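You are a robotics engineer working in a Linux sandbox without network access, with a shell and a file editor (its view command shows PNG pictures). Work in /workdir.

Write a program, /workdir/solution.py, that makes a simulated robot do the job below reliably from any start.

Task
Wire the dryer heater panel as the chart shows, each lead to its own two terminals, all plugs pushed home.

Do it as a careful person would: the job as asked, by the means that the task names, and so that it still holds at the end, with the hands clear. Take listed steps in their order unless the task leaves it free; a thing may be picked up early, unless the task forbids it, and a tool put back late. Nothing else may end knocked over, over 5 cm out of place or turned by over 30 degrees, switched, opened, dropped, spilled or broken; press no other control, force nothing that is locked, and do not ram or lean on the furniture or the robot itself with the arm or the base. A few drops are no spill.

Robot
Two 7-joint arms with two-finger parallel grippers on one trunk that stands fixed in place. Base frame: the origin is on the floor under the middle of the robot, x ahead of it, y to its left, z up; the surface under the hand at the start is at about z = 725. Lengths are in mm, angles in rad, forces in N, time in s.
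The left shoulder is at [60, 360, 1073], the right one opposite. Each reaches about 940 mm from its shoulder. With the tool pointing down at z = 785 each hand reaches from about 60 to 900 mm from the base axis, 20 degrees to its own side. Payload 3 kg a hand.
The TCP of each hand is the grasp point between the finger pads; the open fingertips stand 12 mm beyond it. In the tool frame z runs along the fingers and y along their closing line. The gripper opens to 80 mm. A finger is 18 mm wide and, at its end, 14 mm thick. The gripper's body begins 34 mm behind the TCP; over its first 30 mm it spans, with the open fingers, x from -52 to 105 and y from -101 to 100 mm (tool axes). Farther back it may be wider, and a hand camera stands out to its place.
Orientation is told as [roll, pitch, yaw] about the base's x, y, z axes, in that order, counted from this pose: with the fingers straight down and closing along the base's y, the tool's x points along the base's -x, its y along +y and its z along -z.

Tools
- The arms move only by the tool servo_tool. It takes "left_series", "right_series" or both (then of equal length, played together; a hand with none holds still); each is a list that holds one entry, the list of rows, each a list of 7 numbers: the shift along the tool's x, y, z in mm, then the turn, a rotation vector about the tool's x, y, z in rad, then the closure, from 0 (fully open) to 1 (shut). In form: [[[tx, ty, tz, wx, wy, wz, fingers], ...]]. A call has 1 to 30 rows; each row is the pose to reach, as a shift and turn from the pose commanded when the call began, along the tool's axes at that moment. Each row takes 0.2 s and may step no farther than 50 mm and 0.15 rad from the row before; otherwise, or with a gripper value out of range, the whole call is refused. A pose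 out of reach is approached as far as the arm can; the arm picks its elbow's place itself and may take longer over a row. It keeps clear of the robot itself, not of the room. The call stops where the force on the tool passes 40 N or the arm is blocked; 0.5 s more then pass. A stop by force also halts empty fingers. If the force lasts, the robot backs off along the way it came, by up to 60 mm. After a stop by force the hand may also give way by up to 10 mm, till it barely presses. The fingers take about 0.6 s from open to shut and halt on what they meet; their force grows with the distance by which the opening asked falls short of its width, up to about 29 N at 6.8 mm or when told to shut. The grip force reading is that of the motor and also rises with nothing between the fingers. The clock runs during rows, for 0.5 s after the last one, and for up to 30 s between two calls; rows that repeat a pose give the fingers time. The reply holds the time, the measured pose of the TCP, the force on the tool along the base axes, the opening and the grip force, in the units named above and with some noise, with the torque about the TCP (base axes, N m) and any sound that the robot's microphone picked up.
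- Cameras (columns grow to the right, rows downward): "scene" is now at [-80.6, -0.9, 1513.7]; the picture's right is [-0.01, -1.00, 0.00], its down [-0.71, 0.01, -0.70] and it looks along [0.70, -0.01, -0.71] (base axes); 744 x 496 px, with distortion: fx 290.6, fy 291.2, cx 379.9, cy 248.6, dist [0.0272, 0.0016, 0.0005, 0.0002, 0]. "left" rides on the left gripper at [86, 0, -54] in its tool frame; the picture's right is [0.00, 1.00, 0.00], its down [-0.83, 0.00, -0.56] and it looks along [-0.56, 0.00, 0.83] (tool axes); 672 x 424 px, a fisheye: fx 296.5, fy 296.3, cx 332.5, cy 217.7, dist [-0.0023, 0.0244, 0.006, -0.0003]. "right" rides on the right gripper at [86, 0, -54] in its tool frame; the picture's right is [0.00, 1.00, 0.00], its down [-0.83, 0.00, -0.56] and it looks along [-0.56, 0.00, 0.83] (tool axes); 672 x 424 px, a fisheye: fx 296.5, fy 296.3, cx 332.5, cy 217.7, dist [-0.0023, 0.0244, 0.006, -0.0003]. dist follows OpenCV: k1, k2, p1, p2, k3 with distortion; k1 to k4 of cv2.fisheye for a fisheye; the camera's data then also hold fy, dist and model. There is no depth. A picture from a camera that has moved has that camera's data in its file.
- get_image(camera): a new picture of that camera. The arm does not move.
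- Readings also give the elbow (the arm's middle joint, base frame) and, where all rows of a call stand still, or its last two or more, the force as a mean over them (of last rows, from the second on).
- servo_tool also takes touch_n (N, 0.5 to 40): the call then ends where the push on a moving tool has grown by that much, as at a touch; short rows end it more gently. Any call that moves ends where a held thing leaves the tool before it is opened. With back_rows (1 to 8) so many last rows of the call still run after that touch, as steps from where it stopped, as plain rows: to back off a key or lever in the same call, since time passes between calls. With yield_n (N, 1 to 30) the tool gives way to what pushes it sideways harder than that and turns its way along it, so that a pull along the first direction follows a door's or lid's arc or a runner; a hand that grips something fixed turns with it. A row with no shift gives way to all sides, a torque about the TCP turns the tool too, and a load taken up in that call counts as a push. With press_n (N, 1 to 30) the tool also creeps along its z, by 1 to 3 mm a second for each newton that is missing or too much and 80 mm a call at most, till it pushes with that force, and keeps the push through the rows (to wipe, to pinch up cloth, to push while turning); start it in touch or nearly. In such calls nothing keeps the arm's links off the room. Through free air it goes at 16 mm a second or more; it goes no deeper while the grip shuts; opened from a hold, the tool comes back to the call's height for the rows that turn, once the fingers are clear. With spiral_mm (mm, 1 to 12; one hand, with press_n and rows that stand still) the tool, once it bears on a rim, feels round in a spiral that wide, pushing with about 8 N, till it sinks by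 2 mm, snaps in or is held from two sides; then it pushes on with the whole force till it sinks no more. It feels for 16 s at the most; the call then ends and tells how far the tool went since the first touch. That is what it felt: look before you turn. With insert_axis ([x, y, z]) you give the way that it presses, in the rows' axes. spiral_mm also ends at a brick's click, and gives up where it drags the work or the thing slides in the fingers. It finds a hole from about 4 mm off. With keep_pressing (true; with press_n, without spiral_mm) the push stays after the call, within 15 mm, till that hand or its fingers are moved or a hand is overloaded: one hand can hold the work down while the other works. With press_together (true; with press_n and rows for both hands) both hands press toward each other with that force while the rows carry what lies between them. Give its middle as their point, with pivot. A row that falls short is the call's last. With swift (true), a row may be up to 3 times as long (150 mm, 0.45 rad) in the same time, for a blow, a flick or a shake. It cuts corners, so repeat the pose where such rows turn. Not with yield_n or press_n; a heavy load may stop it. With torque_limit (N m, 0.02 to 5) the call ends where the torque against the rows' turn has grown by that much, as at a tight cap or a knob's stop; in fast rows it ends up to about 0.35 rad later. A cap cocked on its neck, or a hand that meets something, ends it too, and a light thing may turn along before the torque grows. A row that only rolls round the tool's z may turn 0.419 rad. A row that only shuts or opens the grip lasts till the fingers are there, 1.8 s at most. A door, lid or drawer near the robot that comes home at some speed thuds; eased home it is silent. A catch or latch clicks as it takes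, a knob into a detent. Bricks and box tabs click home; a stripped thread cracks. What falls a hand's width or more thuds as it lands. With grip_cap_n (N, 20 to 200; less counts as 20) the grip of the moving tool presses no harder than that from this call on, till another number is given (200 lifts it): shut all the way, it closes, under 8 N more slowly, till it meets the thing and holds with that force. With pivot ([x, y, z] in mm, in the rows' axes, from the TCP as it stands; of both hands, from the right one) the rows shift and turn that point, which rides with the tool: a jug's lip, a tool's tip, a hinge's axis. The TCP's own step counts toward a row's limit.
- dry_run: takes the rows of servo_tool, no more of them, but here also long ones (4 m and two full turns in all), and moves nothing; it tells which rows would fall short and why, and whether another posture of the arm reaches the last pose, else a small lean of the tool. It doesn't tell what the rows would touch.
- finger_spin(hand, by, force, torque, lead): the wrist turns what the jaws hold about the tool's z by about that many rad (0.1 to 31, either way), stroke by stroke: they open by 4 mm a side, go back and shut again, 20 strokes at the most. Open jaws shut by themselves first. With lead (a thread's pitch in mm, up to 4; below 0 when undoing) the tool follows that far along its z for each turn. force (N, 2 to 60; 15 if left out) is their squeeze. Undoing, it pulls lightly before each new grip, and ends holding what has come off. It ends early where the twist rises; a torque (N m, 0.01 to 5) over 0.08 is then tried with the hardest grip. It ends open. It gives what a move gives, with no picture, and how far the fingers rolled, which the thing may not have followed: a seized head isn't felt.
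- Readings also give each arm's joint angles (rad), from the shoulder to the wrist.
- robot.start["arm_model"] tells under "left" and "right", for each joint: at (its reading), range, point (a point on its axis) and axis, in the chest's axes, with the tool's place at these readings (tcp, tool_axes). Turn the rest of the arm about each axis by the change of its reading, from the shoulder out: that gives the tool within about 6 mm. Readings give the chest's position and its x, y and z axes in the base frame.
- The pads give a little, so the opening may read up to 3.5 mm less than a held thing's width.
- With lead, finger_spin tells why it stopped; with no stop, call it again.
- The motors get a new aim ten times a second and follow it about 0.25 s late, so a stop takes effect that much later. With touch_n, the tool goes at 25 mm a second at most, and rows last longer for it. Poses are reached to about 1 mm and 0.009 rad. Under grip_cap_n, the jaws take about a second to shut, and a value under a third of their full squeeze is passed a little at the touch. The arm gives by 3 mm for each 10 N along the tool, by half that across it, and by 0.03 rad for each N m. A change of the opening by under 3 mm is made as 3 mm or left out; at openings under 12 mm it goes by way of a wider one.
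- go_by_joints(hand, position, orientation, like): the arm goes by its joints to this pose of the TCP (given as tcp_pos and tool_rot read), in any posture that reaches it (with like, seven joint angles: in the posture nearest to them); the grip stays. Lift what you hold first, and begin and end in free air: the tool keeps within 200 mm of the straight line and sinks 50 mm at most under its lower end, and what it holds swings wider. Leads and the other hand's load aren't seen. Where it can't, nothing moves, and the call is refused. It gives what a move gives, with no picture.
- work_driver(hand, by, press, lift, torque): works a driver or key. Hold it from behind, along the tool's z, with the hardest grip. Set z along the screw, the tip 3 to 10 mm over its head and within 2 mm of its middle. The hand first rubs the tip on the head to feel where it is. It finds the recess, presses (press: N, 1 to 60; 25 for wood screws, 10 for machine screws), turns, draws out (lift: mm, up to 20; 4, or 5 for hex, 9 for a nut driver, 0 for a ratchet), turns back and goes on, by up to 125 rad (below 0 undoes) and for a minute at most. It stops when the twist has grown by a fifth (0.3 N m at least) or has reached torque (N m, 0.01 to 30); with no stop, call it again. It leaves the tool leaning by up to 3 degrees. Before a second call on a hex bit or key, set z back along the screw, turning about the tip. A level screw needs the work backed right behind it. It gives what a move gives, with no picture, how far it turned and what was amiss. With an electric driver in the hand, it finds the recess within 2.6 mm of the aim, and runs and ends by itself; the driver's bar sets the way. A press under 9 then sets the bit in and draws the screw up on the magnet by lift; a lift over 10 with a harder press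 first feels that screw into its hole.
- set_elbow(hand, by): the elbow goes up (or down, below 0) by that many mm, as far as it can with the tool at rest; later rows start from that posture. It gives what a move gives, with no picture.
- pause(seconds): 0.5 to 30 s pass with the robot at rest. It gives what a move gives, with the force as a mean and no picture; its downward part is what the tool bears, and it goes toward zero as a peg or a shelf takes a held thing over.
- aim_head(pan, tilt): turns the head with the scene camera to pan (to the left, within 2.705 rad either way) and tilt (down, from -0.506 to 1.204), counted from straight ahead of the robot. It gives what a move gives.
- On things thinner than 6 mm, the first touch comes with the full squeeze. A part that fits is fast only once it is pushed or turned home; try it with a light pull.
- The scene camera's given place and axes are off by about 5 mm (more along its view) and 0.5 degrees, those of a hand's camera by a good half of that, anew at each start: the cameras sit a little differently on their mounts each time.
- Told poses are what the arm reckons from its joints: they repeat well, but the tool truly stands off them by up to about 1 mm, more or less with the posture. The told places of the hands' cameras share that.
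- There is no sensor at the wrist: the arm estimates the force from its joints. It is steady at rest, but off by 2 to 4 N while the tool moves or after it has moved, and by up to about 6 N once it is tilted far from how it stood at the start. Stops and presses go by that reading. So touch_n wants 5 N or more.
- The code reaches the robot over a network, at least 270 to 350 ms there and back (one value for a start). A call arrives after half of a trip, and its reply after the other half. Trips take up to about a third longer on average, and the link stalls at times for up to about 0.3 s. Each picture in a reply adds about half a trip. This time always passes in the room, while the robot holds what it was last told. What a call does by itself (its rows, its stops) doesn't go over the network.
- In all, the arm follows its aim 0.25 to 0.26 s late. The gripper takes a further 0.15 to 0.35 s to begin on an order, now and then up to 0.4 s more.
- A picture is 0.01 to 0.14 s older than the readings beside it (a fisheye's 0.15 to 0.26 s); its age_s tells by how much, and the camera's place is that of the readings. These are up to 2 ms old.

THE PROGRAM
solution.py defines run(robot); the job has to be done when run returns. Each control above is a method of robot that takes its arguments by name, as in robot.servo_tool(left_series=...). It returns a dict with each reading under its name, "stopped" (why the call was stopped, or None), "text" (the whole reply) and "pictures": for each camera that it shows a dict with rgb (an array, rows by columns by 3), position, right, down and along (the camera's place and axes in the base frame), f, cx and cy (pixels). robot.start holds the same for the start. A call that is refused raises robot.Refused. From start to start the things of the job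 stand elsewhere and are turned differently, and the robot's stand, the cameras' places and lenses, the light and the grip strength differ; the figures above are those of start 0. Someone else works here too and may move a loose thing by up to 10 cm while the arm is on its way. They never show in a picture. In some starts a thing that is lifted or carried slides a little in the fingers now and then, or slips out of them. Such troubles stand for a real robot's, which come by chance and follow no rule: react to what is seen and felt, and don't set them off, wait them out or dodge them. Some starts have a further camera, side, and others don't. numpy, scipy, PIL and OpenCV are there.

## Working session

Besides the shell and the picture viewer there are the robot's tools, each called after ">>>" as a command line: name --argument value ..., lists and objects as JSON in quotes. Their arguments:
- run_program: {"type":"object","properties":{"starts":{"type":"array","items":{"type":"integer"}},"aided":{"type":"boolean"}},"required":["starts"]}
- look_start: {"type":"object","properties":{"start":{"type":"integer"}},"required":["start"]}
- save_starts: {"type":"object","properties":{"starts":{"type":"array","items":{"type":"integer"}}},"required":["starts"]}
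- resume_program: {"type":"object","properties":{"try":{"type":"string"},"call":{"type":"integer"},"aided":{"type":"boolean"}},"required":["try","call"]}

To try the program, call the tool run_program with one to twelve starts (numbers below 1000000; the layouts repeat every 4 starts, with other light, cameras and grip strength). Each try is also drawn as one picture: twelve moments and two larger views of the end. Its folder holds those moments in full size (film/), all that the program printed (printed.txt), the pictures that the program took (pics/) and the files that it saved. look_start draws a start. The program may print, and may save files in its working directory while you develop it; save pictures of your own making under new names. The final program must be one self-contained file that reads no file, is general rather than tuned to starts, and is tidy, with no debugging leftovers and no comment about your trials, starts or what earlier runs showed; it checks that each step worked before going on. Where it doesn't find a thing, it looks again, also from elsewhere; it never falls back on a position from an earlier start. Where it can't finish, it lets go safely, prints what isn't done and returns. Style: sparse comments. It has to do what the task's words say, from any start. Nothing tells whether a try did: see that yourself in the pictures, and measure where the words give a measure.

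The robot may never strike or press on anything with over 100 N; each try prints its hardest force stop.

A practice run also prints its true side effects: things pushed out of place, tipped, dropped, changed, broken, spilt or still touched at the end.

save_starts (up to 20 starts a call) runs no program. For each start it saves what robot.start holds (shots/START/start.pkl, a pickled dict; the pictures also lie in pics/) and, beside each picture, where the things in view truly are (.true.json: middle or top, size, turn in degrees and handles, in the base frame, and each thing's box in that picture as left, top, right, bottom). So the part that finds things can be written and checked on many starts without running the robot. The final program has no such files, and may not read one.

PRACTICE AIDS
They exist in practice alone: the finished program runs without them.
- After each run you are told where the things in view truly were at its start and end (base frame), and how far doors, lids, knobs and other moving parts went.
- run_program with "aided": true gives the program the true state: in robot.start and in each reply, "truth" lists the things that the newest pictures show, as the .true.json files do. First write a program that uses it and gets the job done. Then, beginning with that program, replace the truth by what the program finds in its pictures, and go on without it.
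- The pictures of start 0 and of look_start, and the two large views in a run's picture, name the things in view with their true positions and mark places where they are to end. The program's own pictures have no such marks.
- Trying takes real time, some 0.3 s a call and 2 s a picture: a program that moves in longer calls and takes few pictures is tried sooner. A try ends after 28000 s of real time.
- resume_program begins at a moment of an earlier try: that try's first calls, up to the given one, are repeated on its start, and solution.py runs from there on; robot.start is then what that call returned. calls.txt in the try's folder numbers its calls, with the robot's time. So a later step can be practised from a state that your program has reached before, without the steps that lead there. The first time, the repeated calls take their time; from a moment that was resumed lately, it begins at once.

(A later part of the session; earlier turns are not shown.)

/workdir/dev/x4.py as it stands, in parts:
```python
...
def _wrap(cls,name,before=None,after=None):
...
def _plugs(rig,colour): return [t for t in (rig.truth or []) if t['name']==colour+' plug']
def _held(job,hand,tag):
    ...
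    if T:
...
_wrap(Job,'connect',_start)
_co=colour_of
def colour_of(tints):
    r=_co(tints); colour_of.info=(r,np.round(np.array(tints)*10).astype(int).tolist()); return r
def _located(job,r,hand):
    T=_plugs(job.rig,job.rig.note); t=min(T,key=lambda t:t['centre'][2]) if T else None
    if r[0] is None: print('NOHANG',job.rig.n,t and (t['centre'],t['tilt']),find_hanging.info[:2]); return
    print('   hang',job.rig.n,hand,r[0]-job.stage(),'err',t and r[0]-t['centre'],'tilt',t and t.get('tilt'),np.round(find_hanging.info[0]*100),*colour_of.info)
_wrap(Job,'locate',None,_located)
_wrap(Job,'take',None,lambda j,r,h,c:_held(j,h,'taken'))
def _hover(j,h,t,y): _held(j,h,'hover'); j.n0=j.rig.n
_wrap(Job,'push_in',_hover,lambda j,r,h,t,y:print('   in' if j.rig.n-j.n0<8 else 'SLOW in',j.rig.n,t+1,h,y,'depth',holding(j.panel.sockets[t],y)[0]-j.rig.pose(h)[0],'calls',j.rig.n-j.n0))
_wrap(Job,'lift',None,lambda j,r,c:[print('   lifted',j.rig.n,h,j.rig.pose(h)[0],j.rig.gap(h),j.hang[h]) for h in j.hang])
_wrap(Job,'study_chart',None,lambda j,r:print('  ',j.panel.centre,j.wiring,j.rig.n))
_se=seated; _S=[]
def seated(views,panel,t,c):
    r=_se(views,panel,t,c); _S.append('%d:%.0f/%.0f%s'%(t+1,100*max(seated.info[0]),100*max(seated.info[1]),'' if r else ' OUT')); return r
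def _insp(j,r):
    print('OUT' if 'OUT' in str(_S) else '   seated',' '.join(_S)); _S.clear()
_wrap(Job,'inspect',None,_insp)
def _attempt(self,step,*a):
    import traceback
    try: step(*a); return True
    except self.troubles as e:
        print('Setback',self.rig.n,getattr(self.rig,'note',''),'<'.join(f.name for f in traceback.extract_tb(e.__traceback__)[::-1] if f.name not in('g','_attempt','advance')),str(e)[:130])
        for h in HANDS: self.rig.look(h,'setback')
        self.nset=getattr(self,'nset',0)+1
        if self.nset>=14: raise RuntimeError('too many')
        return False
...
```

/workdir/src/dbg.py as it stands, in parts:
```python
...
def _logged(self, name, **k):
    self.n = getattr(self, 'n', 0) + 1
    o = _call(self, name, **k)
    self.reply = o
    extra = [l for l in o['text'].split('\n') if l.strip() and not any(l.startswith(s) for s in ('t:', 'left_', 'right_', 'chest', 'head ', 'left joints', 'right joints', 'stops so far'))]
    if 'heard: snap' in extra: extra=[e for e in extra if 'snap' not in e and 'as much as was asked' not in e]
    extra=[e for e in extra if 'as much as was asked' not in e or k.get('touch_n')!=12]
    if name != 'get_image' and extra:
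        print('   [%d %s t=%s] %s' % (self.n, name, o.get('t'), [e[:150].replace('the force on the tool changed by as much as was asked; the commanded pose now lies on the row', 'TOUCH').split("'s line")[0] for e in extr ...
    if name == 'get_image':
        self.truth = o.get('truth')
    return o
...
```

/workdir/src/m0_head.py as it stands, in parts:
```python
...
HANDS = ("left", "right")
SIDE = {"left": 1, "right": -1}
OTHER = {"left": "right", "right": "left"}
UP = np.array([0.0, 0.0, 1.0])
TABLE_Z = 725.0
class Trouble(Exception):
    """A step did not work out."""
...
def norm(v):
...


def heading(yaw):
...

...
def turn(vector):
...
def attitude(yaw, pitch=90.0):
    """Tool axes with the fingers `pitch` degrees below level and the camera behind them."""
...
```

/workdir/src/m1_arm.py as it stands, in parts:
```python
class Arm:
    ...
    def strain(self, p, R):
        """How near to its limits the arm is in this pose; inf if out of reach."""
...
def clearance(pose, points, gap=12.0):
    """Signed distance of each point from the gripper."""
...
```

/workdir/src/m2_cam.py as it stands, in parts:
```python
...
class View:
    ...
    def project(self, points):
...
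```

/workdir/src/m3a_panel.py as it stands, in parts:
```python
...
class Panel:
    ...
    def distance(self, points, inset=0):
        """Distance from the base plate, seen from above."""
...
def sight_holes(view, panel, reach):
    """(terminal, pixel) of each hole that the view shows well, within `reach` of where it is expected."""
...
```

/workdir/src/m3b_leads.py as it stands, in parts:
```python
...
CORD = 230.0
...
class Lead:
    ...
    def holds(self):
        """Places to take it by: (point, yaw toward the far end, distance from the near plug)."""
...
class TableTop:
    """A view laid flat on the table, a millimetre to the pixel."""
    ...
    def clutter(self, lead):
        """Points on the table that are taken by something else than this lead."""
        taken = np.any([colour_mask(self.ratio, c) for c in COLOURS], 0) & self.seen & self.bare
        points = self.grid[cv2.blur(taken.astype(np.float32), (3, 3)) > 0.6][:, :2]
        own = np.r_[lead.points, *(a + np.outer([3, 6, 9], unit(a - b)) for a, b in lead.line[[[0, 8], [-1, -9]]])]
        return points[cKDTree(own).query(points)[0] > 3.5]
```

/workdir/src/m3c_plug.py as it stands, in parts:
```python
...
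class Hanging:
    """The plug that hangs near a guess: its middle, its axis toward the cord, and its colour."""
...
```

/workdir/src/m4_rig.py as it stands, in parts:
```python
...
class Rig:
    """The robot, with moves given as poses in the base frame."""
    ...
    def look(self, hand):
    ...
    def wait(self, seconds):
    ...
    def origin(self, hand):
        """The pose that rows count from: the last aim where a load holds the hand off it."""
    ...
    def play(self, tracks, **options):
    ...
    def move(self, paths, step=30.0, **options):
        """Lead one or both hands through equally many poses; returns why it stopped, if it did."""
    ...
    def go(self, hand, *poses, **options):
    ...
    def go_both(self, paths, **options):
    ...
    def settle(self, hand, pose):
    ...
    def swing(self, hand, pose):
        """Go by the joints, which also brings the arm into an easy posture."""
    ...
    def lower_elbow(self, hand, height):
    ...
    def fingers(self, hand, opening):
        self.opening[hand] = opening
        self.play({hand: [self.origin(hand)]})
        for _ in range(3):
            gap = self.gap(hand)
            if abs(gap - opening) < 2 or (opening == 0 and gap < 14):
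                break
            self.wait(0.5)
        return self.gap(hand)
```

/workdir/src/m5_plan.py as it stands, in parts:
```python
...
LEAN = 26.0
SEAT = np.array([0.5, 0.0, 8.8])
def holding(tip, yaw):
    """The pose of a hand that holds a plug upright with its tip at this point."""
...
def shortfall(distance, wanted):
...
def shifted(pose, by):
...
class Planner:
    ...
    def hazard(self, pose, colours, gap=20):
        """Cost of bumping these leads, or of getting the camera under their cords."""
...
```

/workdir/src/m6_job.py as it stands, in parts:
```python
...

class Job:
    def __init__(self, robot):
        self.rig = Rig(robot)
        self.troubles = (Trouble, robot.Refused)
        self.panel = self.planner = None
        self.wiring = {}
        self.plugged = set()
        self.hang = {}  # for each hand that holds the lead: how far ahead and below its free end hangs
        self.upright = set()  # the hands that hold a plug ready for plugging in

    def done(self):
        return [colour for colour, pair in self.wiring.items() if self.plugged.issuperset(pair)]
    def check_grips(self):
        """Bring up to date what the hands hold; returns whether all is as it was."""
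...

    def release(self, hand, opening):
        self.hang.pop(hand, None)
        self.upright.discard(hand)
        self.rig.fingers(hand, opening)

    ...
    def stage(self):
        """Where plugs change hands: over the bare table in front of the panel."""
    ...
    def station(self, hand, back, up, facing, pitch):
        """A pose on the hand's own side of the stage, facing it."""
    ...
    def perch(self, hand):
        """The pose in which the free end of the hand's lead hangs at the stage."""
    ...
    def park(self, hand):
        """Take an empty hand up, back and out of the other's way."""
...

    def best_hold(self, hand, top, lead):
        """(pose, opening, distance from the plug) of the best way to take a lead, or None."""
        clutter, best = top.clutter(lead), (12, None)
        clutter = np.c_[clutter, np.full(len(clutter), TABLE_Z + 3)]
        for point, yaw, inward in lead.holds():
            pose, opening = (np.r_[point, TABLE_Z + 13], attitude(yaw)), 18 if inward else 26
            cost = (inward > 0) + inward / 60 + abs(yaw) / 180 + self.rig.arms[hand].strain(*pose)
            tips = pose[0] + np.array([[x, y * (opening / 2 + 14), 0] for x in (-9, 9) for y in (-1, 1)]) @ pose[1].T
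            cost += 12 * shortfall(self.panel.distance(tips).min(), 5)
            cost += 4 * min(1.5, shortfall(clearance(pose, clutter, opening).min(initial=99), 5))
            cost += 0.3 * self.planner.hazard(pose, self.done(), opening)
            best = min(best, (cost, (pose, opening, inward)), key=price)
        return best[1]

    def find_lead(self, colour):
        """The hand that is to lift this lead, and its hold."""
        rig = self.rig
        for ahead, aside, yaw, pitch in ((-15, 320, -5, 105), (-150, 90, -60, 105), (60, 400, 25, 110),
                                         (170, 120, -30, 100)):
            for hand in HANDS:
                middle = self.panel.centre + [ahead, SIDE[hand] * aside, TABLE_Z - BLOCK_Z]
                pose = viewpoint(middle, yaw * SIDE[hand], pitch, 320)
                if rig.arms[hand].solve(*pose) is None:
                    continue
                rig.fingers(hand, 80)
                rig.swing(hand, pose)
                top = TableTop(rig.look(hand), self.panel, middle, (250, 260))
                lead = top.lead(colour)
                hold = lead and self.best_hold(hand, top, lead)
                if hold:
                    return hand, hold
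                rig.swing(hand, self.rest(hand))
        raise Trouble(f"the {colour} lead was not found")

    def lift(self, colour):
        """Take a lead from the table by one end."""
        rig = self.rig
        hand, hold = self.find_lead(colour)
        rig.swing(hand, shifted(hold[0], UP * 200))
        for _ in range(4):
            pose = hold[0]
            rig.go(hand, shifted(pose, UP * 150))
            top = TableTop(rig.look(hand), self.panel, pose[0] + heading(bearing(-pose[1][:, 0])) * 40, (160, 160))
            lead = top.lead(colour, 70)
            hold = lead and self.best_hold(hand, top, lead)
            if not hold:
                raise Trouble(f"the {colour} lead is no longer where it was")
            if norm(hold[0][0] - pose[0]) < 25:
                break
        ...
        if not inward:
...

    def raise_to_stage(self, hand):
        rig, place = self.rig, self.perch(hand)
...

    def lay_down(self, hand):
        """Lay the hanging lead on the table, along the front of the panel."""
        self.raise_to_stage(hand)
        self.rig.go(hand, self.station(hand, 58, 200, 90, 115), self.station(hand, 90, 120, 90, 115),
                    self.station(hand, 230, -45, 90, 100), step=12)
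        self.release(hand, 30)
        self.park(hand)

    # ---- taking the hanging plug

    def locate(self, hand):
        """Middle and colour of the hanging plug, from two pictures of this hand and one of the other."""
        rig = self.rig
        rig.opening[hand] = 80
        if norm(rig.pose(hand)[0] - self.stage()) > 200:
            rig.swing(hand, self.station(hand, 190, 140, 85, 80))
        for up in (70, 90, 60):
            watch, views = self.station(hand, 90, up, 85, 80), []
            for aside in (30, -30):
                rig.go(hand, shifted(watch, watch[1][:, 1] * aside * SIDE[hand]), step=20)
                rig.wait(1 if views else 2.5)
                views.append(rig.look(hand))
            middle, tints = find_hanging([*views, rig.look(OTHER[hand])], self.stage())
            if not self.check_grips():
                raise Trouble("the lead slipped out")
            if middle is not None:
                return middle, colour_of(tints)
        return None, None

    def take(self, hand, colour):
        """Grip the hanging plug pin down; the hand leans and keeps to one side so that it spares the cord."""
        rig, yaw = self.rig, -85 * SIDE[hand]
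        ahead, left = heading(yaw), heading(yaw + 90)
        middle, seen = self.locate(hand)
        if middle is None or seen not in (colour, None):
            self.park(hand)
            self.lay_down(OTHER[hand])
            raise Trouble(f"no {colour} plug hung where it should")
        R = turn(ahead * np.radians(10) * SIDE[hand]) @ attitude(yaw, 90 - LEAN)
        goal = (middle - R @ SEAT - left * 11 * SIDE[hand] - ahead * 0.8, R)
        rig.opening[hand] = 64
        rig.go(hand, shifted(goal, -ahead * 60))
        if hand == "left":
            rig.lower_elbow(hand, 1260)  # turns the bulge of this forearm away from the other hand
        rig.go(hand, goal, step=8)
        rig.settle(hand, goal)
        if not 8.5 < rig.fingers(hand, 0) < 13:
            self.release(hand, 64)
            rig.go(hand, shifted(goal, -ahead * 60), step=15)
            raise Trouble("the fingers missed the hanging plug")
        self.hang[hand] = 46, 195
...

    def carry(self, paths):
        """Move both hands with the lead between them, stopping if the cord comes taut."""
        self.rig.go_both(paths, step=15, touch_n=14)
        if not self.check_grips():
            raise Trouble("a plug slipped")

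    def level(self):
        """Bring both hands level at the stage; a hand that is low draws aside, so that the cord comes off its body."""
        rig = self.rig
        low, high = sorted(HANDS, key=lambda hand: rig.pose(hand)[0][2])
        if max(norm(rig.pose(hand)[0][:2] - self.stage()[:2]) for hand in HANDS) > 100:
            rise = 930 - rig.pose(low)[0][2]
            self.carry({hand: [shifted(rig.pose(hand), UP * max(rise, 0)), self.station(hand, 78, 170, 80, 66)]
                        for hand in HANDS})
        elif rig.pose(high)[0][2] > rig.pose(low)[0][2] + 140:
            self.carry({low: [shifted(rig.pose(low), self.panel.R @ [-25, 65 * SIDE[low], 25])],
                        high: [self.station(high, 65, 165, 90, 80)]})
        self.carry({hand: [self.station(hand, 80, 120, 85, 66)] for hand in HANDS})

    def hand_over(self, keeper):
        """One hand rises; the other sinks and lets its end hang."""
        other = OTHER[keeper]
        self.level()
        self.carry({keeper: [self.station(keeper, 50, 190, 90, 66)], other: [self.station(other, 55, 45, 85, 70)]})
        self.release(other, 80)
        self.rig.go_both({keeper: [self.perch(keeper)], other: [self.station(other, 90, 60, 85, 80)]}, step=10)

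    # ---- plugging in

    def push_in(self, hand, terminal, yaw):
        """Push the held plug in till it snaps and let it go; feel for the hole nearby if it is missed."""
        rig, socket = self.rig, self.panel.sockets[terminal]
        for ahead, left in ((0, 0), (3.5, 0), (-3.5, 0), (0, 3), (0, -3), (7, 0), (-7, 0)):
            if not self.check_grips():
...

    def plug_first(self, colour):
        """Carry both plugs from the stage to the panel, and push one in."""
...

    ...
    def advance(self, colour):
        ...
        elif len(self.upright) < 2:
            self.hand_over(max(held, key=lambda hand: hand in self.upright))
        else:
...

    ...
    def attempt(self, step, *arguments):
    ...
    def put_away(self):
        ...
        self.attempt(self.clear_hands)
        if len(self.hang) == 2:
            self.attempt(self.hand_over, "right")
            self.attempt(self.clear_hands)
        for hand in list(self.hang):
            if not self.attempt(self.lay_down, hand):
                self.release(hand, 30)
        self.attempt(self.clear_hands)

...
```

```bash
cd /workdir; python3 - <<'E'
s=open('src/m6_job.py').read()
def swap(a,b,new):
    global s
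    i=s.index(a); j=s.index(b,i); s=s[:i]+new+s[j:]
swap('    def best_hold(','    def find_lead(','''    def hold_cost(self, hand, pose, opening, clutter):
        tips = pose[0] + np.array([[x, y * (opening / 2 + 14), 0] for x in (-9, 9) for y in (-1, 1)]) @ pose[1].T
        return (self.rig.arms[hand].strain(*pose) + 12 * shortfall(self.panel.distance(tips).min(), 5)
                + 4 * min(1.5, shortfall(clearance(pose, clutter, opening).min(initial=99), 5))
                + 0.3 * self.planner.hazard(pose, self.done(), opening))

    def best_hold(self, hand, top, lead):
        """(pose, distance from the plug, things around) of the best way to take a lead, or None."""
        clutter, best = top.clutter(lead), (12, None)
        for point, yaw, inward in lead.holds():
            pose = np.r_[point, TABLE_Z + 13], attitude(yaw)
            cost = 1.5 * (inward > 0) + inward / 60 + abs(yaw) / 180
            cost += self.hold_cost(hand, pose, 18 if inward else 26, clutter)
            best = min(best, (cost, (pose, inward, clutter)), key=price)
        return best[1]

''')
swap('    def lift(','    def raise_to_stage(','''    def grasp(self, hand, colour, pose):
        """Look at the lead from close by and grip it; returns the hold."""
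        rig = self.rig
        rig.opening[hand] = 80
        for _ in range(4):
            rig.go(hand, shifted(pose, UP * 150))
            top = TableTop(rig.look(hand), self.panel, pose[0] - pose[1][:, 0] * 40, (160, 160))
            lead = top.lead(colour, 70)
            hold = lead and self.best_hold(hand, top, lead)
            if not hold:
                raise Trouble(f"the {colour} lead is no longer where it was")
            moved, (pose, inward, _) = norm(hold[0][0] - pose[0]), hold
            if moved < 25:
                break
        rig.opening[hand] = 18 if inward else 26
        rig.go(hand, shifted(pose, UP * 150), shifted(pose, UP * 20), step=20)
        if rig.move({hand: [shifted(pose, UP * (-3 if inward else 1.7))]}, step=0.8 if inward else 1.5, touch_n=12):
            rig.go(hand, shifted(rig.pose(hand), UP * 0.5))
        if rig.pose(hand)[0][2] > pose[0][2] + 5:
            raise Trouble(f"a finger met something above the {colour} lead")
        if not inward:
            rig.fingers(hand, 15)
        gap = rig.fingers(hand, 0)
        if not (0.9 < gap < 3.5 if inward else 8.5 < gap < 13.5):
            self.release(hand, 26)
            raise Trouble(f"the fingers missed the {colour} lead")
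        return hold

    def drag_clear(self, hand, pose, inward, clutter):
        """Draw a lead by its cord to where the fingers have room for its plug; returns the hold expected there."""
        plug = shifted(pose, pose[1][:, 0] * inward)
        ways = [heading(way) * length for way in range(0, 360, 30) for length in (25, 45, 70)]
        way = min(ways, key=lambda way: self.hold_cost(hand, shifted(plug, way), 46, clutter) + norm(way) / 100
                  + self.hold_cost(hand, shifted(pose, way), 26, clutter) + 20 * ((plug[0] + way)[0] < self.stage()[0]))
        self.rig.go(hand, shifted(pose, UP * 8), shifted(pose, way + UP * 8), shifted(pose, way + UP * 2), step=6)
        self.release(hand, 20)
        self.rig.go(hand, shifted(pose, way + UP * 60), step=15)
        return shifted(plug, way)

    def lift(self, colour):
        """Take a lead from the table by one end, if possible by its plug."""
        hand, (pose, _, _) = self.find_lead(colour)
        self.rig.swing(hand, shifted(pose, UP * 200))
        for drags_left in (2, 1, 0):
            pose, inward, clutter = self.grasp(hand, colour, pose)
            if not (inward and drags_left):
                break
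            pose = self.drag_clear(hand, pose, inward, clutter)
        self.hang[hand] = 58, max(CORD + 24 - inward, 195) if inward else CORD + 4
        self.misses = 0

''')
swap('    def lay_down(','    # ---- taking','''    def lay_down(self, hand):
        """Lay the hanging lead on the table beside the panel."""
        start = np.r_[(self.panel.centre + self.panel.R @ [0, 350 * SIDE[hand], 0])[:2], TABLE_Z]
        self.raise_to_stage(hand)
        course = (([-150, 0, 305], 90), ([50, 0, 305], 90), ([50, 0, 200], 100), ([-20, 0, 110], 110),
                  ([-110, 0, 40], 115))
        self.rig.go(hand, *((start + place, attitude(0, pitch)) for place, pitch in course), step=15)
        self.release(hand, 30)
        self.park(hand)

''')
swap('    def locate(','    def carry(','''    def locate(self, hand):
        """The hanging plug, from two pictures of this hand and one of the other; None if it is not seen."""
        rig = self.rig
        rig.opening[hand] = 80
        if norm(rig.pose(hand)[0] - self.stage()) > 200:
            rig.swing(hand, self.station(hand, 190, 140, 85, 80))
        for up in (70, 90, 60):
            watch, views = self.station(hand, 90, up, 85, 80), []
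            for aside in (30, -30):
                rig.go(hand, shifted(watch, watch[1][:, 1] * aside * SIDE[hand]), step=20)
                rig.wait(1 if views else 2.5)
                views.append(rig.look(hand))
            plug = Hanging([*views, rig.look(OTHER[hand])], self.stage())
            self.confirm_grips()
            if plug.found:
                return plug
        return None

    def take(self, hand, colour):
        """Grip the hanging plug pin down; the hand leans and keeps to one side so that it spares the cord."""
        rig, yaw = self.rig, -85 * SIDE[hand]
        ahead, aside = heading(yaw), -heading(yaw + 90) * SIDE[hand]
        plug = self.locate(hand) if self.misses < 2 else None
        pitch, roll = np.degrees(np.arcsin(plug.axis @ np.c_[ahead, aside])) if plug else (0, 0)
        if not (plug and plug.colour in (colour, None) and -30 < pitch < 12 and abs(roll) < 35):
            self.park(hand)
            self.lay_down(OTHER[hand])
            raise Trouble(f"no {colour} plug hung fit to be taken")
        pitch, roll = np.clip(pitch - np.clip(pitch, -6, 0), -20, 6), np.clip(10 + roll, 8, 25)
        R = turn(ahead * np.radians(roll) * SIDE[hand]) @ attitude(yaw, 90 - LEAN + pitch)
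        goal = (plug.middle - R @ SEAT + aside * 11 - ahead * 0.8, R)
        rig.opening[hand] = 64
        self.misses += 1
        rig.go(hand, shifted(goal, -ahead * 60))
        if hand == "left":
            rig.lower_elbow(hand, 1260)  # turns the bulge of this forearm away from the other hand
        stopped = rig.move({hand: [goal]}, step=8)
        if not stopped:
            rig.settle(hand, goal)
        if stopped or not 8.5 < rig.fingers(hand, 0) < 13:
            self.release(hand, 64)
            rig.go(hand, shifted(goal, -ahead * 60), step=15)
            raise Trouble("the fingers missed the hanging plug")
        self.hang[hand], self.misses = (46, 195), 0
        self.upright.add(hand)

''')
swap('    def carry(','    # ---- plugging in','''    def carry(self, paths):
        """Move both hands with the lead between them, stopping if the cord comes taut."""
        self.rig.go_both(paths, step=15, touch_n=14)
        self.confirm_grips()

    def level(self):
        """Bring both hands level at the stage, with too little slack for the cord to loop over a gripper."""
        rig = self.rig
        low, high = sorted(HANDS, key=lambda hand: rig.pose(hand)[0][2])
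        if max(norm(rig.pose(hand)[0][:2] - self.stage()[:2]) for hand in HANDS) > 120:
            rise = UP * max(930 - rig.pose(low)[0][2], 0)
            self.carry({hand: [shifted(rig.pose(hand), rise), self.station(hand, 78, 170, 80, 66)] for hand in HANDS})
        elif rig.pose(high)[0][2] > rig.pose(low)[0][2] + 120:
            more = 0.7 * (self.hang[high][1] - 195)
            back = shifted(rig.pose(low), self.panel.R @ [-25, (65 + more) * SIDE[low], 25])
            try:
                self.carry({low: [back, self.station(low, 80 + more, 120, 85, 66)],
                            high: [self.station(high, 65, 165 + more, 90, 80), self.station(high, 80 + more, 120, 85, 66)]})
            except Trouble:
                if self.check_grips():
                    self.leave_to(high)
                raise

    def leave_to(self, keeper):
        """One hand rises; the other sinks and lets its end hang."""
        rig, other = self.rig, OTHER[keeper]
        rig.move({keeper: [self.station(keeper, 50, 190, 90, 66)], other: [self.station(other, 55, 45, 85, 70)]},
                 step=15, touch_n=18)
        self.confirm_grips()
        self.release(other, 80)
        rig.go_both({keeper: [self.perch(keeper)], other: [self.station(other, 90, 60, 85, 80)]}, step=10)

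''')
swap('    def push_in(','    def plug_first(','''    def sight(self, hand, terminal, yaw):
        """Where the terminal is by this arm's own reckoning in this posture."""
        socket, views = self.panel.sockets[terminal], []
        for height in (30, 12):
            self.rig.go(hand, holding(socket + UP * height, yaw), step=8, touch_n=14)
            views.append(self.rig.look(hand))
        return socket + panel_shift(views, self.panel, socket)

    def probe(self, hand, level):
        """Set the pin down lightly; returns whether it sinks on under a little more force, as it does in a hole."""
        rig, heights = self.rig, []
        rig.go(hand, shifted(level, UP * 8), step=10)
        rig.settle(hand, shifted(level, UP * 8))
        for force in (6, 12):
            if not rig.move({hand: [shifted(level, -UP * (force + 5))]}, step=1.0, touch_n=force):
                return False
            heights.append(rig.pose(hand)[0][2])
        return heights[0] - heights[1] > 0.9

    def push_in(self, hand, terminal, yaw):
        """Find the hole with the pin, push the plug in till it snaps, and let it go."""
        rig, pushes = self.rig, 0
        socket, heard = self.sight(hand, terminal, yaw), len(rig.sounds)
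        for ahead, left in PROBES:
            self.confirm_grips()
            level = holding(socket + heading(yaw) * ahead + heading(yaw + 90) * left, yaw)
            if self.probe(hand, level):
                pushes += 1
                for force in (24, 33):
                    if "snap" not in rig.sounds[heard:]:
                        rig.move({hand: [shifted(level, -UP * (force + 4))]}, step=1.25, touch_n=force)
            if "snap" in rig.sounds[heard:]:
                self.plugged.add(terminal)
                rig.move({hand: [rig.pose(hand)]}, step=4)
                self.release(hand, 22)
                return
            rig.go(hand, (np.r_[rig.pose(hand)[0][:2], level[0][2] + 8], level[1]), step=5)
            if pushes == 2:
                break
        self.upright.discard(hand)
        raise Trouble(f"the plug did not go into terminal {terminal + 1}")

''')
s=s.replace('''    def release(self, hand, opening):''','''    def confirm_grips(self):
        if not self.check_grips():
            raise Trouble("a plug slipped in the fingers")

    def release(self, hand, opening):''')
s=s.replace('''            self.hand_over(max(held, key=lambda hand: hand in self.upright))''','''            self.level()
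            self.leave_to(max(held, key=lambda hand: hand in self.upright))''')
s=s.replace('''        if len(self.hang) == 2:
            self.attempt(self.hand_over, "right")
            self.attempt(self.clear_hands)
        for hand in list(self.hang):
''','''        if len(self.hang) == 2:
            self.attempt(self.level)
        if len(self.hang) == 2 and not self.attempt(self.leave_to, "right"):
            self.release("left", 30)
        self.attempt(self.clear_hands)
        for hand in list(self.hang):
''')
s=s.replace('''        self.upright = set()  # the hands that hold a plug ready for plugging in
''','''        self.upright = set()  # the hands that hold a plug ready for plugging in
        self.misses = 0
''')
s=s.replace('''class Job:''','''PROBES = sorted(((3 * i + 1.5 * j, 2.4 * j) for i in range(-3, 4) for j in (-1, 0, 1) if abs(i + j / 2) < 3.1 - abs(j)),
                key=lambda offset: np.hypot(offset[0] + 0.4, 3 * offset[1]))


class Job:''')
open('src/m6_job.py','w').write(s)

s=open('src/m3b_leads.py').read()
s=s.replace("        return points[cKDTree(own).query(points)[0] > 3.5]","        return np.insert(points[cKDTree(own).query(points)[0] > 3.5], 2, TABLE_Z + 3, 1)")
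open('src/m3b_leads.py','w').write(s)
s=open('src/m3a_panel.py').read()
s=s.rstrip('\n')+'''


def panel_shift(views, panel, near):
    """How far the terminals around a point stand from where the views expect them."""
    holes = [(view, panel.sockets[i], pixel) for view in views for i, pixel in sight_holes(view, panel, 6)
             if norm(panel.sockets[i] - near) < 120]

    def errors(shift):
        misses = [(view.project(socket + shift) - pixel) / (0.5 + norm(socket - near) / 100)
                  for view, socket, pixel in holes]
        return np.r_[np.ravel(misses), shift / 1.2]

    return optimize.least_squares(errors, np.zeros(3), loss="soft_l1", f_scale=2.0).x


'''
open('src/m3a_panel.py','w').write(s)
s=open('src/m4_rig.py').read()
s=s.replace('''        self.play({hand: [self.origin(hand)]})
''','''        if self.play({hand: [self.origin(hand)]}):
            self.play({hand: [self.origin(hand)]})
''')
open('src/m4_rig.py','w').write(s)

s=open('dev/x4.py').read()
a=s.index('_co=colour_of'); b=s.index("_wrap(Job,'lift'")
s=s[:a]+'''def _located(job,r,hand):
    T=_plugs(job.rig,job.rig.note); t=min(T,key=lambda t:t['centre'][2]) if T else None
    if r is None: print('NOHANG',job.rig.n,t and (t['centre'],t['tilt'])); return
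    print('   hang',job.rig.n,hand,r.middle-job.stage(),'err',t and r.middle-t['centre'],'tilt',t and t.get('tilt'),np.degrees(r.axis[:2]).round(),np.round(r.scores*100),r.colour)
_wrap(Job,'locate',None,_located)
_wrap(Job,'take',None,lambda j,r,h,c:_held(j,h,'taken'))
def _sighted(j,r,h,t,y):
    _held(j,h,'hover'); j.np=0; j.shift=(r-j.panel.sockets[t])@np.c_[heading(y),heading(y+90),UP]; j.pl=[]
_wrap(Job,'sight',None,_sighted)
_mv=Rig.move
def _move(self,paths,step=30.,**o):
    r=_mv(self,paths,step,**o); self.zs=getattr(self,'zs',[])[-3:]+[self.pose(next(iter(paths)))[0][2]]; return r
Rig.move=_move
def _probed(j,r,h,level):
    j.pl.append('%.1f/%.1f'%tuple(z-level[0][2] for z in j.rig.zs[-2:]))
    if len(j.pl) in (6,14): print('   probes',*j.pl); _held(j,h,'probing')
_wrap(Job,'probe',None,_probed)
_wrap(Job,'push_in',None,lambda j,r,h,t,y:print('   in' if len(j.pl)<4 else 'SLOW in',j.rig.n,'T%d'%(t+1),h,y,'shift',j.shift,'end %.1f'%(j.rig.pose(h)[0][2]-holding(j.panel.sockets[t],y)[0][2]),len(j.pl),*j.pl[-4:]))
_wrap(Job,'drag_clear',None,lambda j,r,h,p,i,c:print('   dragged',p[0],i,r[0]))
'''+s[b:]
s=s.replace("if self.nset>=14","if self.nset>=10")
open('dev/x4.py','w').write(s)
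s=open('src/dbg.py').read()
s=s.replace("k.get('touch_n')!=12","k.get('touch_n') not in (6,12)")
open('src/dbg.py','w').write(s)
E
./build.sh src/dbg.py dev/x4.py; python3 -c "
exec(open('/workdir/dev/env2.py').read()); print(len(PROBES),PROBES)"
cat > dev/lg.sh <<'E'
#!/bin/bash
sed 's/the commanded pose.*//; s/(the readings.*//; s/the force on the tool//; s/servo_tool //; s/stopped in //; s/  */ /g' /workdir/runs/$1/log.txt | grep -v "^ seated" | cut -c1-${2:-130}
E
chmod +x dev/lg.sh
```

```text
1418 solution.py
15 [(0.0, 0.0), (-3.0, 0.0), (3.0, 0.0), (-6.0, 0.0), (6.0, 0.0), (-1.5, 2.4), (-1.5, -2.4), (1.5, 2.4), (1.5, -2.4), (-4.5, 2.4), (-4.5, -2.4), (-9.0, 0.0), (4.5, 2.4), (4.5, -2.4), (9.0, 0.0)]
```

>>> run_program --starts '[20,21,22,23]' --aided true

```text
start 20: the program ran to its end; ended at 1388 s after 670 calls; force stops 1, the hardest at 40 N; side effects: heater red lead b is still touched; picture: runs/031_start20/film.png
truly, at the start (base frame, mm): red lead middle [766.0, -244.0, 728.0]; red plug middle [640.0, -283.0, 730.0], turned -173.0 degrees; red plug middle [882.0, -177.0, 730.0], turned -150.0 degrees; orange lead middle [742.0, 393.0, 728.0]; orange plug middle [609.0, 413.0, 730.0], turned 178.0 degrees; orange plug middle [875.0, 374.0, 730.0], turned 164.0 degrees; yellow lead middle [787.0, 302.0, 728.0]; yellow plug middle [652.0, 296.0, 730.0], turned -171.0 degrees; yellow plug middle [921.0, 309.0, 730.0], turned 176.0 degrees; blue lead middle [694.0, 272.0, 728.0]; blue plug middle [559.0, 267.0, 730.0], turned -170.0 degrees; blue plug middle [828.0, 278.0, 730.0], turned 177.0 degrees; purple lead middle [790.0, -241.0, 729.0]; purple plug middle [658.0, -212.0, 730.0], turned 160.0 degrees; purple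 plug middle [923.0, -261.0, 730.0], turned -174.0 degrees; white lead middle [792.0, -363.0, 728.0]
truly, at the end (base frame, mm): red lead middle [555.0, 36.0, 928.0]; red plug middle [554.0, 40.0, 800.0], turned 82.0 degrees; red plug middle [566.0, 77.0, 982.0], turned 57.0 degrees; orange lead middle [742.0, 393.0, 728.0]; orange plug middle [609.0, 413.0, 730.0], turned 178.0 degrees; orange plug middle [875.0, 374.0, 730.0], turned 164.0 degrees; yellow lead middle [787.0, 302.0, 728.0]; yellow plug middle [652.0, 296.0, 730.0], turned -171.0 degrees; yellow plug middle [921.0, 309.0, 730.0], turned 176.0 degrees; blue lead middle [737.0, -37.0, 828.0]; blue plug middle [790.0, 11.0, 772.0], turned -111.0 degrees; blue plug middle [690.0, -101.0, 773.0], turned -43.0 degrees; purple lead middle [503.0, 310.0, 625.0]; purple plug middle [509.0, 339.0, 734.0], turned -71.0 degrees; white lead middle [743.0, 165.0, 813.0]; white plug middle [690.0, 199.0, 772.0], turned 98.0 degrees
ug_first the plug did not go into terminal 9
Setback 142 purple take the fingers missed the hanging plug
Setback 165 purple take the fingers missed the hanging plug
Setback 179 purple take no purple plug hung fit to be taken
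Setback 203 purple find_lead<lift the purple lead was not found
Setback 227 purple find_lead<lift the purple lead was not found
Setback 251 purple find_lead<lift the purple lead was not found
Setback 275 purple find_lead<lift the purple lead was not found
Setback 646 red push_in<plug_first the plug did not go into terminal 2
Setback 668 red take the fingers missed the hanging plug
EXC _attempt:1405 < connect:1282 < work:1307 < run:1314 < run:1415 RuntimeError('too many')

start 21: the program ran to its end; ended at 1330 s after 638 calls; force stops 0; side effects: none; picture: runs/031_start21/film.png
truly, at the start (base frame, mm): red lead middle [771.0, -229.0, 729.0]; red plug middle [646.0, -280.0, 730.0], turned -166.0 degrees; red plug middle [895.0, -177.0, 730.0], turned -156.0 degrees; orange lead middle [770.0, 429.0, 728.0]; orange plug middle [636.0, 444.0, 730.0], turned -180.0 degrees; orange plug middle [904.0, 416.0, 730.0], turned 167.0 degrees; yellow lead middle [689.0, 289.0, 728.0]; yellow plug middle [554.0, 296.0, 730.0], turned -177.0 degrees; yellow plug middle [823.0, 283.0, 730.0], turned 170.0 degrees; blue lead middle [754.0, 327.0, 728.0]; blue plug middle [619.0, 333.0, 730.0], turned -175.0 degrees; blue plug middle [889.0, 323.0, 730.0], turned 172.0 degrees; purple lead middle [765.0, -235.0, 728.0]; purple plug middle [632.0, -218.0, 730.0], turned -171.0 degrees; purple plug middle [898.0, -251.0, 730.0], turned 172.0 degrees; white lead middle [678.0, -359.0, 728.0]
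truly, at the end (base frame, mm): red lead middle [707.0, 89.0, 791.0]; red plug middle [690.0, 161.0, 773.0], turned 56.0 degrees; red plug middle [691.0, 49.0, 772.0], turned 154.0 degrees; orange lead middle [750.0, -28.0, 825.0]; orange plug middle [690.0, 11.0, 772.0], turned 19.0 degrees; orange plug middle [790.0, -101.0, 772.0], turned -69.0 degrees; yellow lead middle [745.0, -108.0, 823.0]; yellow plug middle [690.0, -139.0, 772.0], turned 2.0 degrees; yellow plug middle [790.0, -139.0, 773.0], turned -86.0 degrees; blue lead middle [740.0, -36.0, 825.0]; blue plug middle [689.0, -101.0, 773.0], turned -44.0 degrees; blue plug middle [790.0, 11.0, 772.0], turned -100.0 degrees; purple lead middle [795.0, 97.0, 841.0]; purple plug middle [790.0, 49.0, 772.0], turned 73.0 degrees; purple plug middle [790.0, 161.0, 772.0], turned 75.0 degrees; white lead middle [746.0, 173.0, 829.0]
All leads are plugged in as the chart shows.

start 22: the program ran to its end; ended at 1394 s after 665 calls; force stops 1, the hardest at 40 N; side effects: none; picture: runs/031_start22/film.png
truly, at the start (base frame, mm): red lead middle [756.0, -323.0, 729.0]; red plug middle [631.0, -273.0, 730.0], turned 160.0 degrees; red plug middle [883.0, -367.0, 730.0], turned 164.0 degrees; orange lead middle [797.0, 425.0, 728.0]; orange plug middle [662.0, 429.0, 730.0], turned -175.0 degrees; orange plug middle [932.0, 421.0, 730.0], turned 171.0 degrees; yellow lead middle [703.0, 267.0, 728.0]; yellow plug middle [570.0, 246.0, 730.0], turned -165.0 degrees; yellow plug middle [836.0, 288.0, 730.0], turned -178.0 degrees; blue lead middle [772.0, 308.0, 728.0]; blue plug middle [638.0, 325.0, 730.0], turned -180.0 degrees; blue plug middle [906.0, 292.0, 730.0],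 turned 167.0 degrees; purple lead middle [679.0, -211.0, 728.0]; purple plug middle [548.0, -180.0, 730.0], turned 173.0 degrees; purple plug middle [811.0, -241.0, 730.0], turned 160.0 degrees; white lead middle [773.0, -304.0, 728.0]
truly, at the end (base frame, mm): red lead middle [702.0, 88.0, 790.0]; red plug middle [690.0, 161.0, 772.0], turned 46.0 degrees; red plug middle [689.0, 49.0, 772.0], turned 150.0 degrees; orange lead middle [750.0, -29.0, 826.0]; orange plug middle [690.0, 11.0, 772.0], turned 34.0 degrees; orange plug middle [790.0, -101.0, 772.0], turned -69.0 degrees; yellow lead middle [747.0, -104.0, 819.0]; yellow plug middle [691.0, -139.0, 773.0], turned 38.0 degrees; yellow plug middle [790.0, -139.0, 772.0], turned -84.0 degrees; blue lead middle [742.0, -40.0, 827.0]; blue plug middle [690.0, -101.0, 772.0], turned -38.0 degrees; blue plug middle [790.0, 11.0, 772.0], turned -94.0 degrees; purple lead middle [791.0, 99.0, 840.0]; purple plug middle [790.0, 49.0, 772.0], turned 75.0 degrees; purple plug middle [790.0, 162.0, 773.0], turned 63.0 degrees; white lead middle [744.0, 173.0, 829.0]
All leads are plugged in as the chart shows.

start 23: the program ran to its end; ended at 1727 s after 813 calls; force stops 0; side effects: none; picture: runs/031_start23/film.png
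truly, at the start (base frame, mm): red lead middle [679.0, -275.0, 728.0]; red plug middle [545.0, -266.0, 730.0], turned -177.0 degrees; red plug middle [814.0, -281.0, 730.0], turned 172.0 degrees; orange lead middle [766.0, 412.0, 728.0]; orange plug middle [635.0, 443.0, 730.0], turned 173.0 degrees; orange plug middle [898.0, 383.0, 730.0], turned 160.0 degrees; yellow lead middle [751.0, 272.0, 728.0]; yellow plug middle [620.0, 303.0, 730.0], turned 173.0 degrees; yellow plug middle [882.0, 241.0, 730.0], turned 159.0 degrees; blue lead middle [695.0, 376.0, 728.0]; blue plug middle [572.0, 431.0, 730.0], turned 164.0 degrees; blue plug middle [819.0, 323.0, 730.0], turned 151.0 degrees; purple lead middle [735.0, -226.0, 728.0]; purple plug middle [601.0, -219.0, 730.0], turned -176.0 degrees; purple plug middle [870.0, -232.0, 730.0], turned 170.0 degrees; white lead middle [707.0, -358.0, 728.0]
truly, at the end (base frame, mm): red lead middle [703.0, 87.0, 792.0]; red plug middle [690.0, 161.0, 772.0], turned 37.0 degrees; red plug middle [691.0, 49.0, 774.0], turned 150.0 degrees; orange lead middle [750.0, -28.0, 825.0]; orange plug middle [691.0, 11.0, 772.0], turned 38.0 degrees; orange plug middle [790.0, -101.0, 772.0], turned -64.0 degrees; yellow lead middle [743.0, -108.0, 821.0]; yellow plug middle [690.0, -139.0, 772.0], turned 27.0 degrees; yellow plug middle [790.0, -140.0, 772.0], turned -89.0 degrees; blue lead middle [742.0, -39.0, 826.0]; blue plug middle [690.0, -101.0, 773.0], turned -39.0 degrees; blue plug middle [790.0, 11.0, 772.0], turned -97.0 degrees; purple lead middle [806.0, 95.0, 837.0]; purple plug middle [790.0, 49.0, 773.0], turned 42.0 degrees; purple plug middle [790.0, 160.0, 773.0], turned 60.0 degrees; white lead middle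 [747.0, 175.0, 829.0]
Setback 149 purple push_in<plug_first the plug did not go into terminal 9
SLOW in 647 T11 right 110.0 shift [ 0.2  0.1 -0.2] end -11.1 8 0.9/0.9 0.7/0.7 0.7/0.7 -1.2/-4.1
SLOW in 774 T12 right 90.0 shift [-0.   0.2 -0. ] end -11.9 6 -0.5/-0.5 -0.4/-0.4 -0.5/-0.3 -0.5/-5.5
All leads are plugged in as the chart shows.
```

```bash
cd /workdir; ls; ls runs | tail -20; wc -l src/*.py dev/x4.py; cat build.sh dev/lg.sh
```

```text
__pycache__
build.sh
dev
pics
runs
shots
solution.py
src
start0
021_start1
022_start0
022_start1
022_start2
022_start3
023_start0
024_start1
025_start1
026_start1
027_start20
027_start21
027_start22
027_start23
028_start22
029_start21
030_start20
031_start20
031_start21
031_start22
031_start23
   38 src/dbg.py
   66 src/m0_head.py
   90 src/m1_arm.py
   56 src/m2_cam.py
  140 src/m3a_panel.py
   94 src/m3b_leads.py
   87 src/m3c_plug.py
   57 src/m3d_chart.py
  127 src/m4_rig.py
  125 src/m5_plan.py
  472 src/m6_job.py
   66 dev/x4.py
 1418 total
#!/bin/bash
cd /workdir; cat src/m[0-9]*.py "$@" > solution.py; python3 -m py_compile solution.py && wc -l solution.py
#!/bin/bash
sed 's/the commanded pose.*//; s/(the readings.*//; s/the force on the tool//; s/servo_tool //; s/stopped in //; s/  */ /g' /workdir/runs/$1/log.txt | grep -v "^ seated" | cut -c1-${2:-130}
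```

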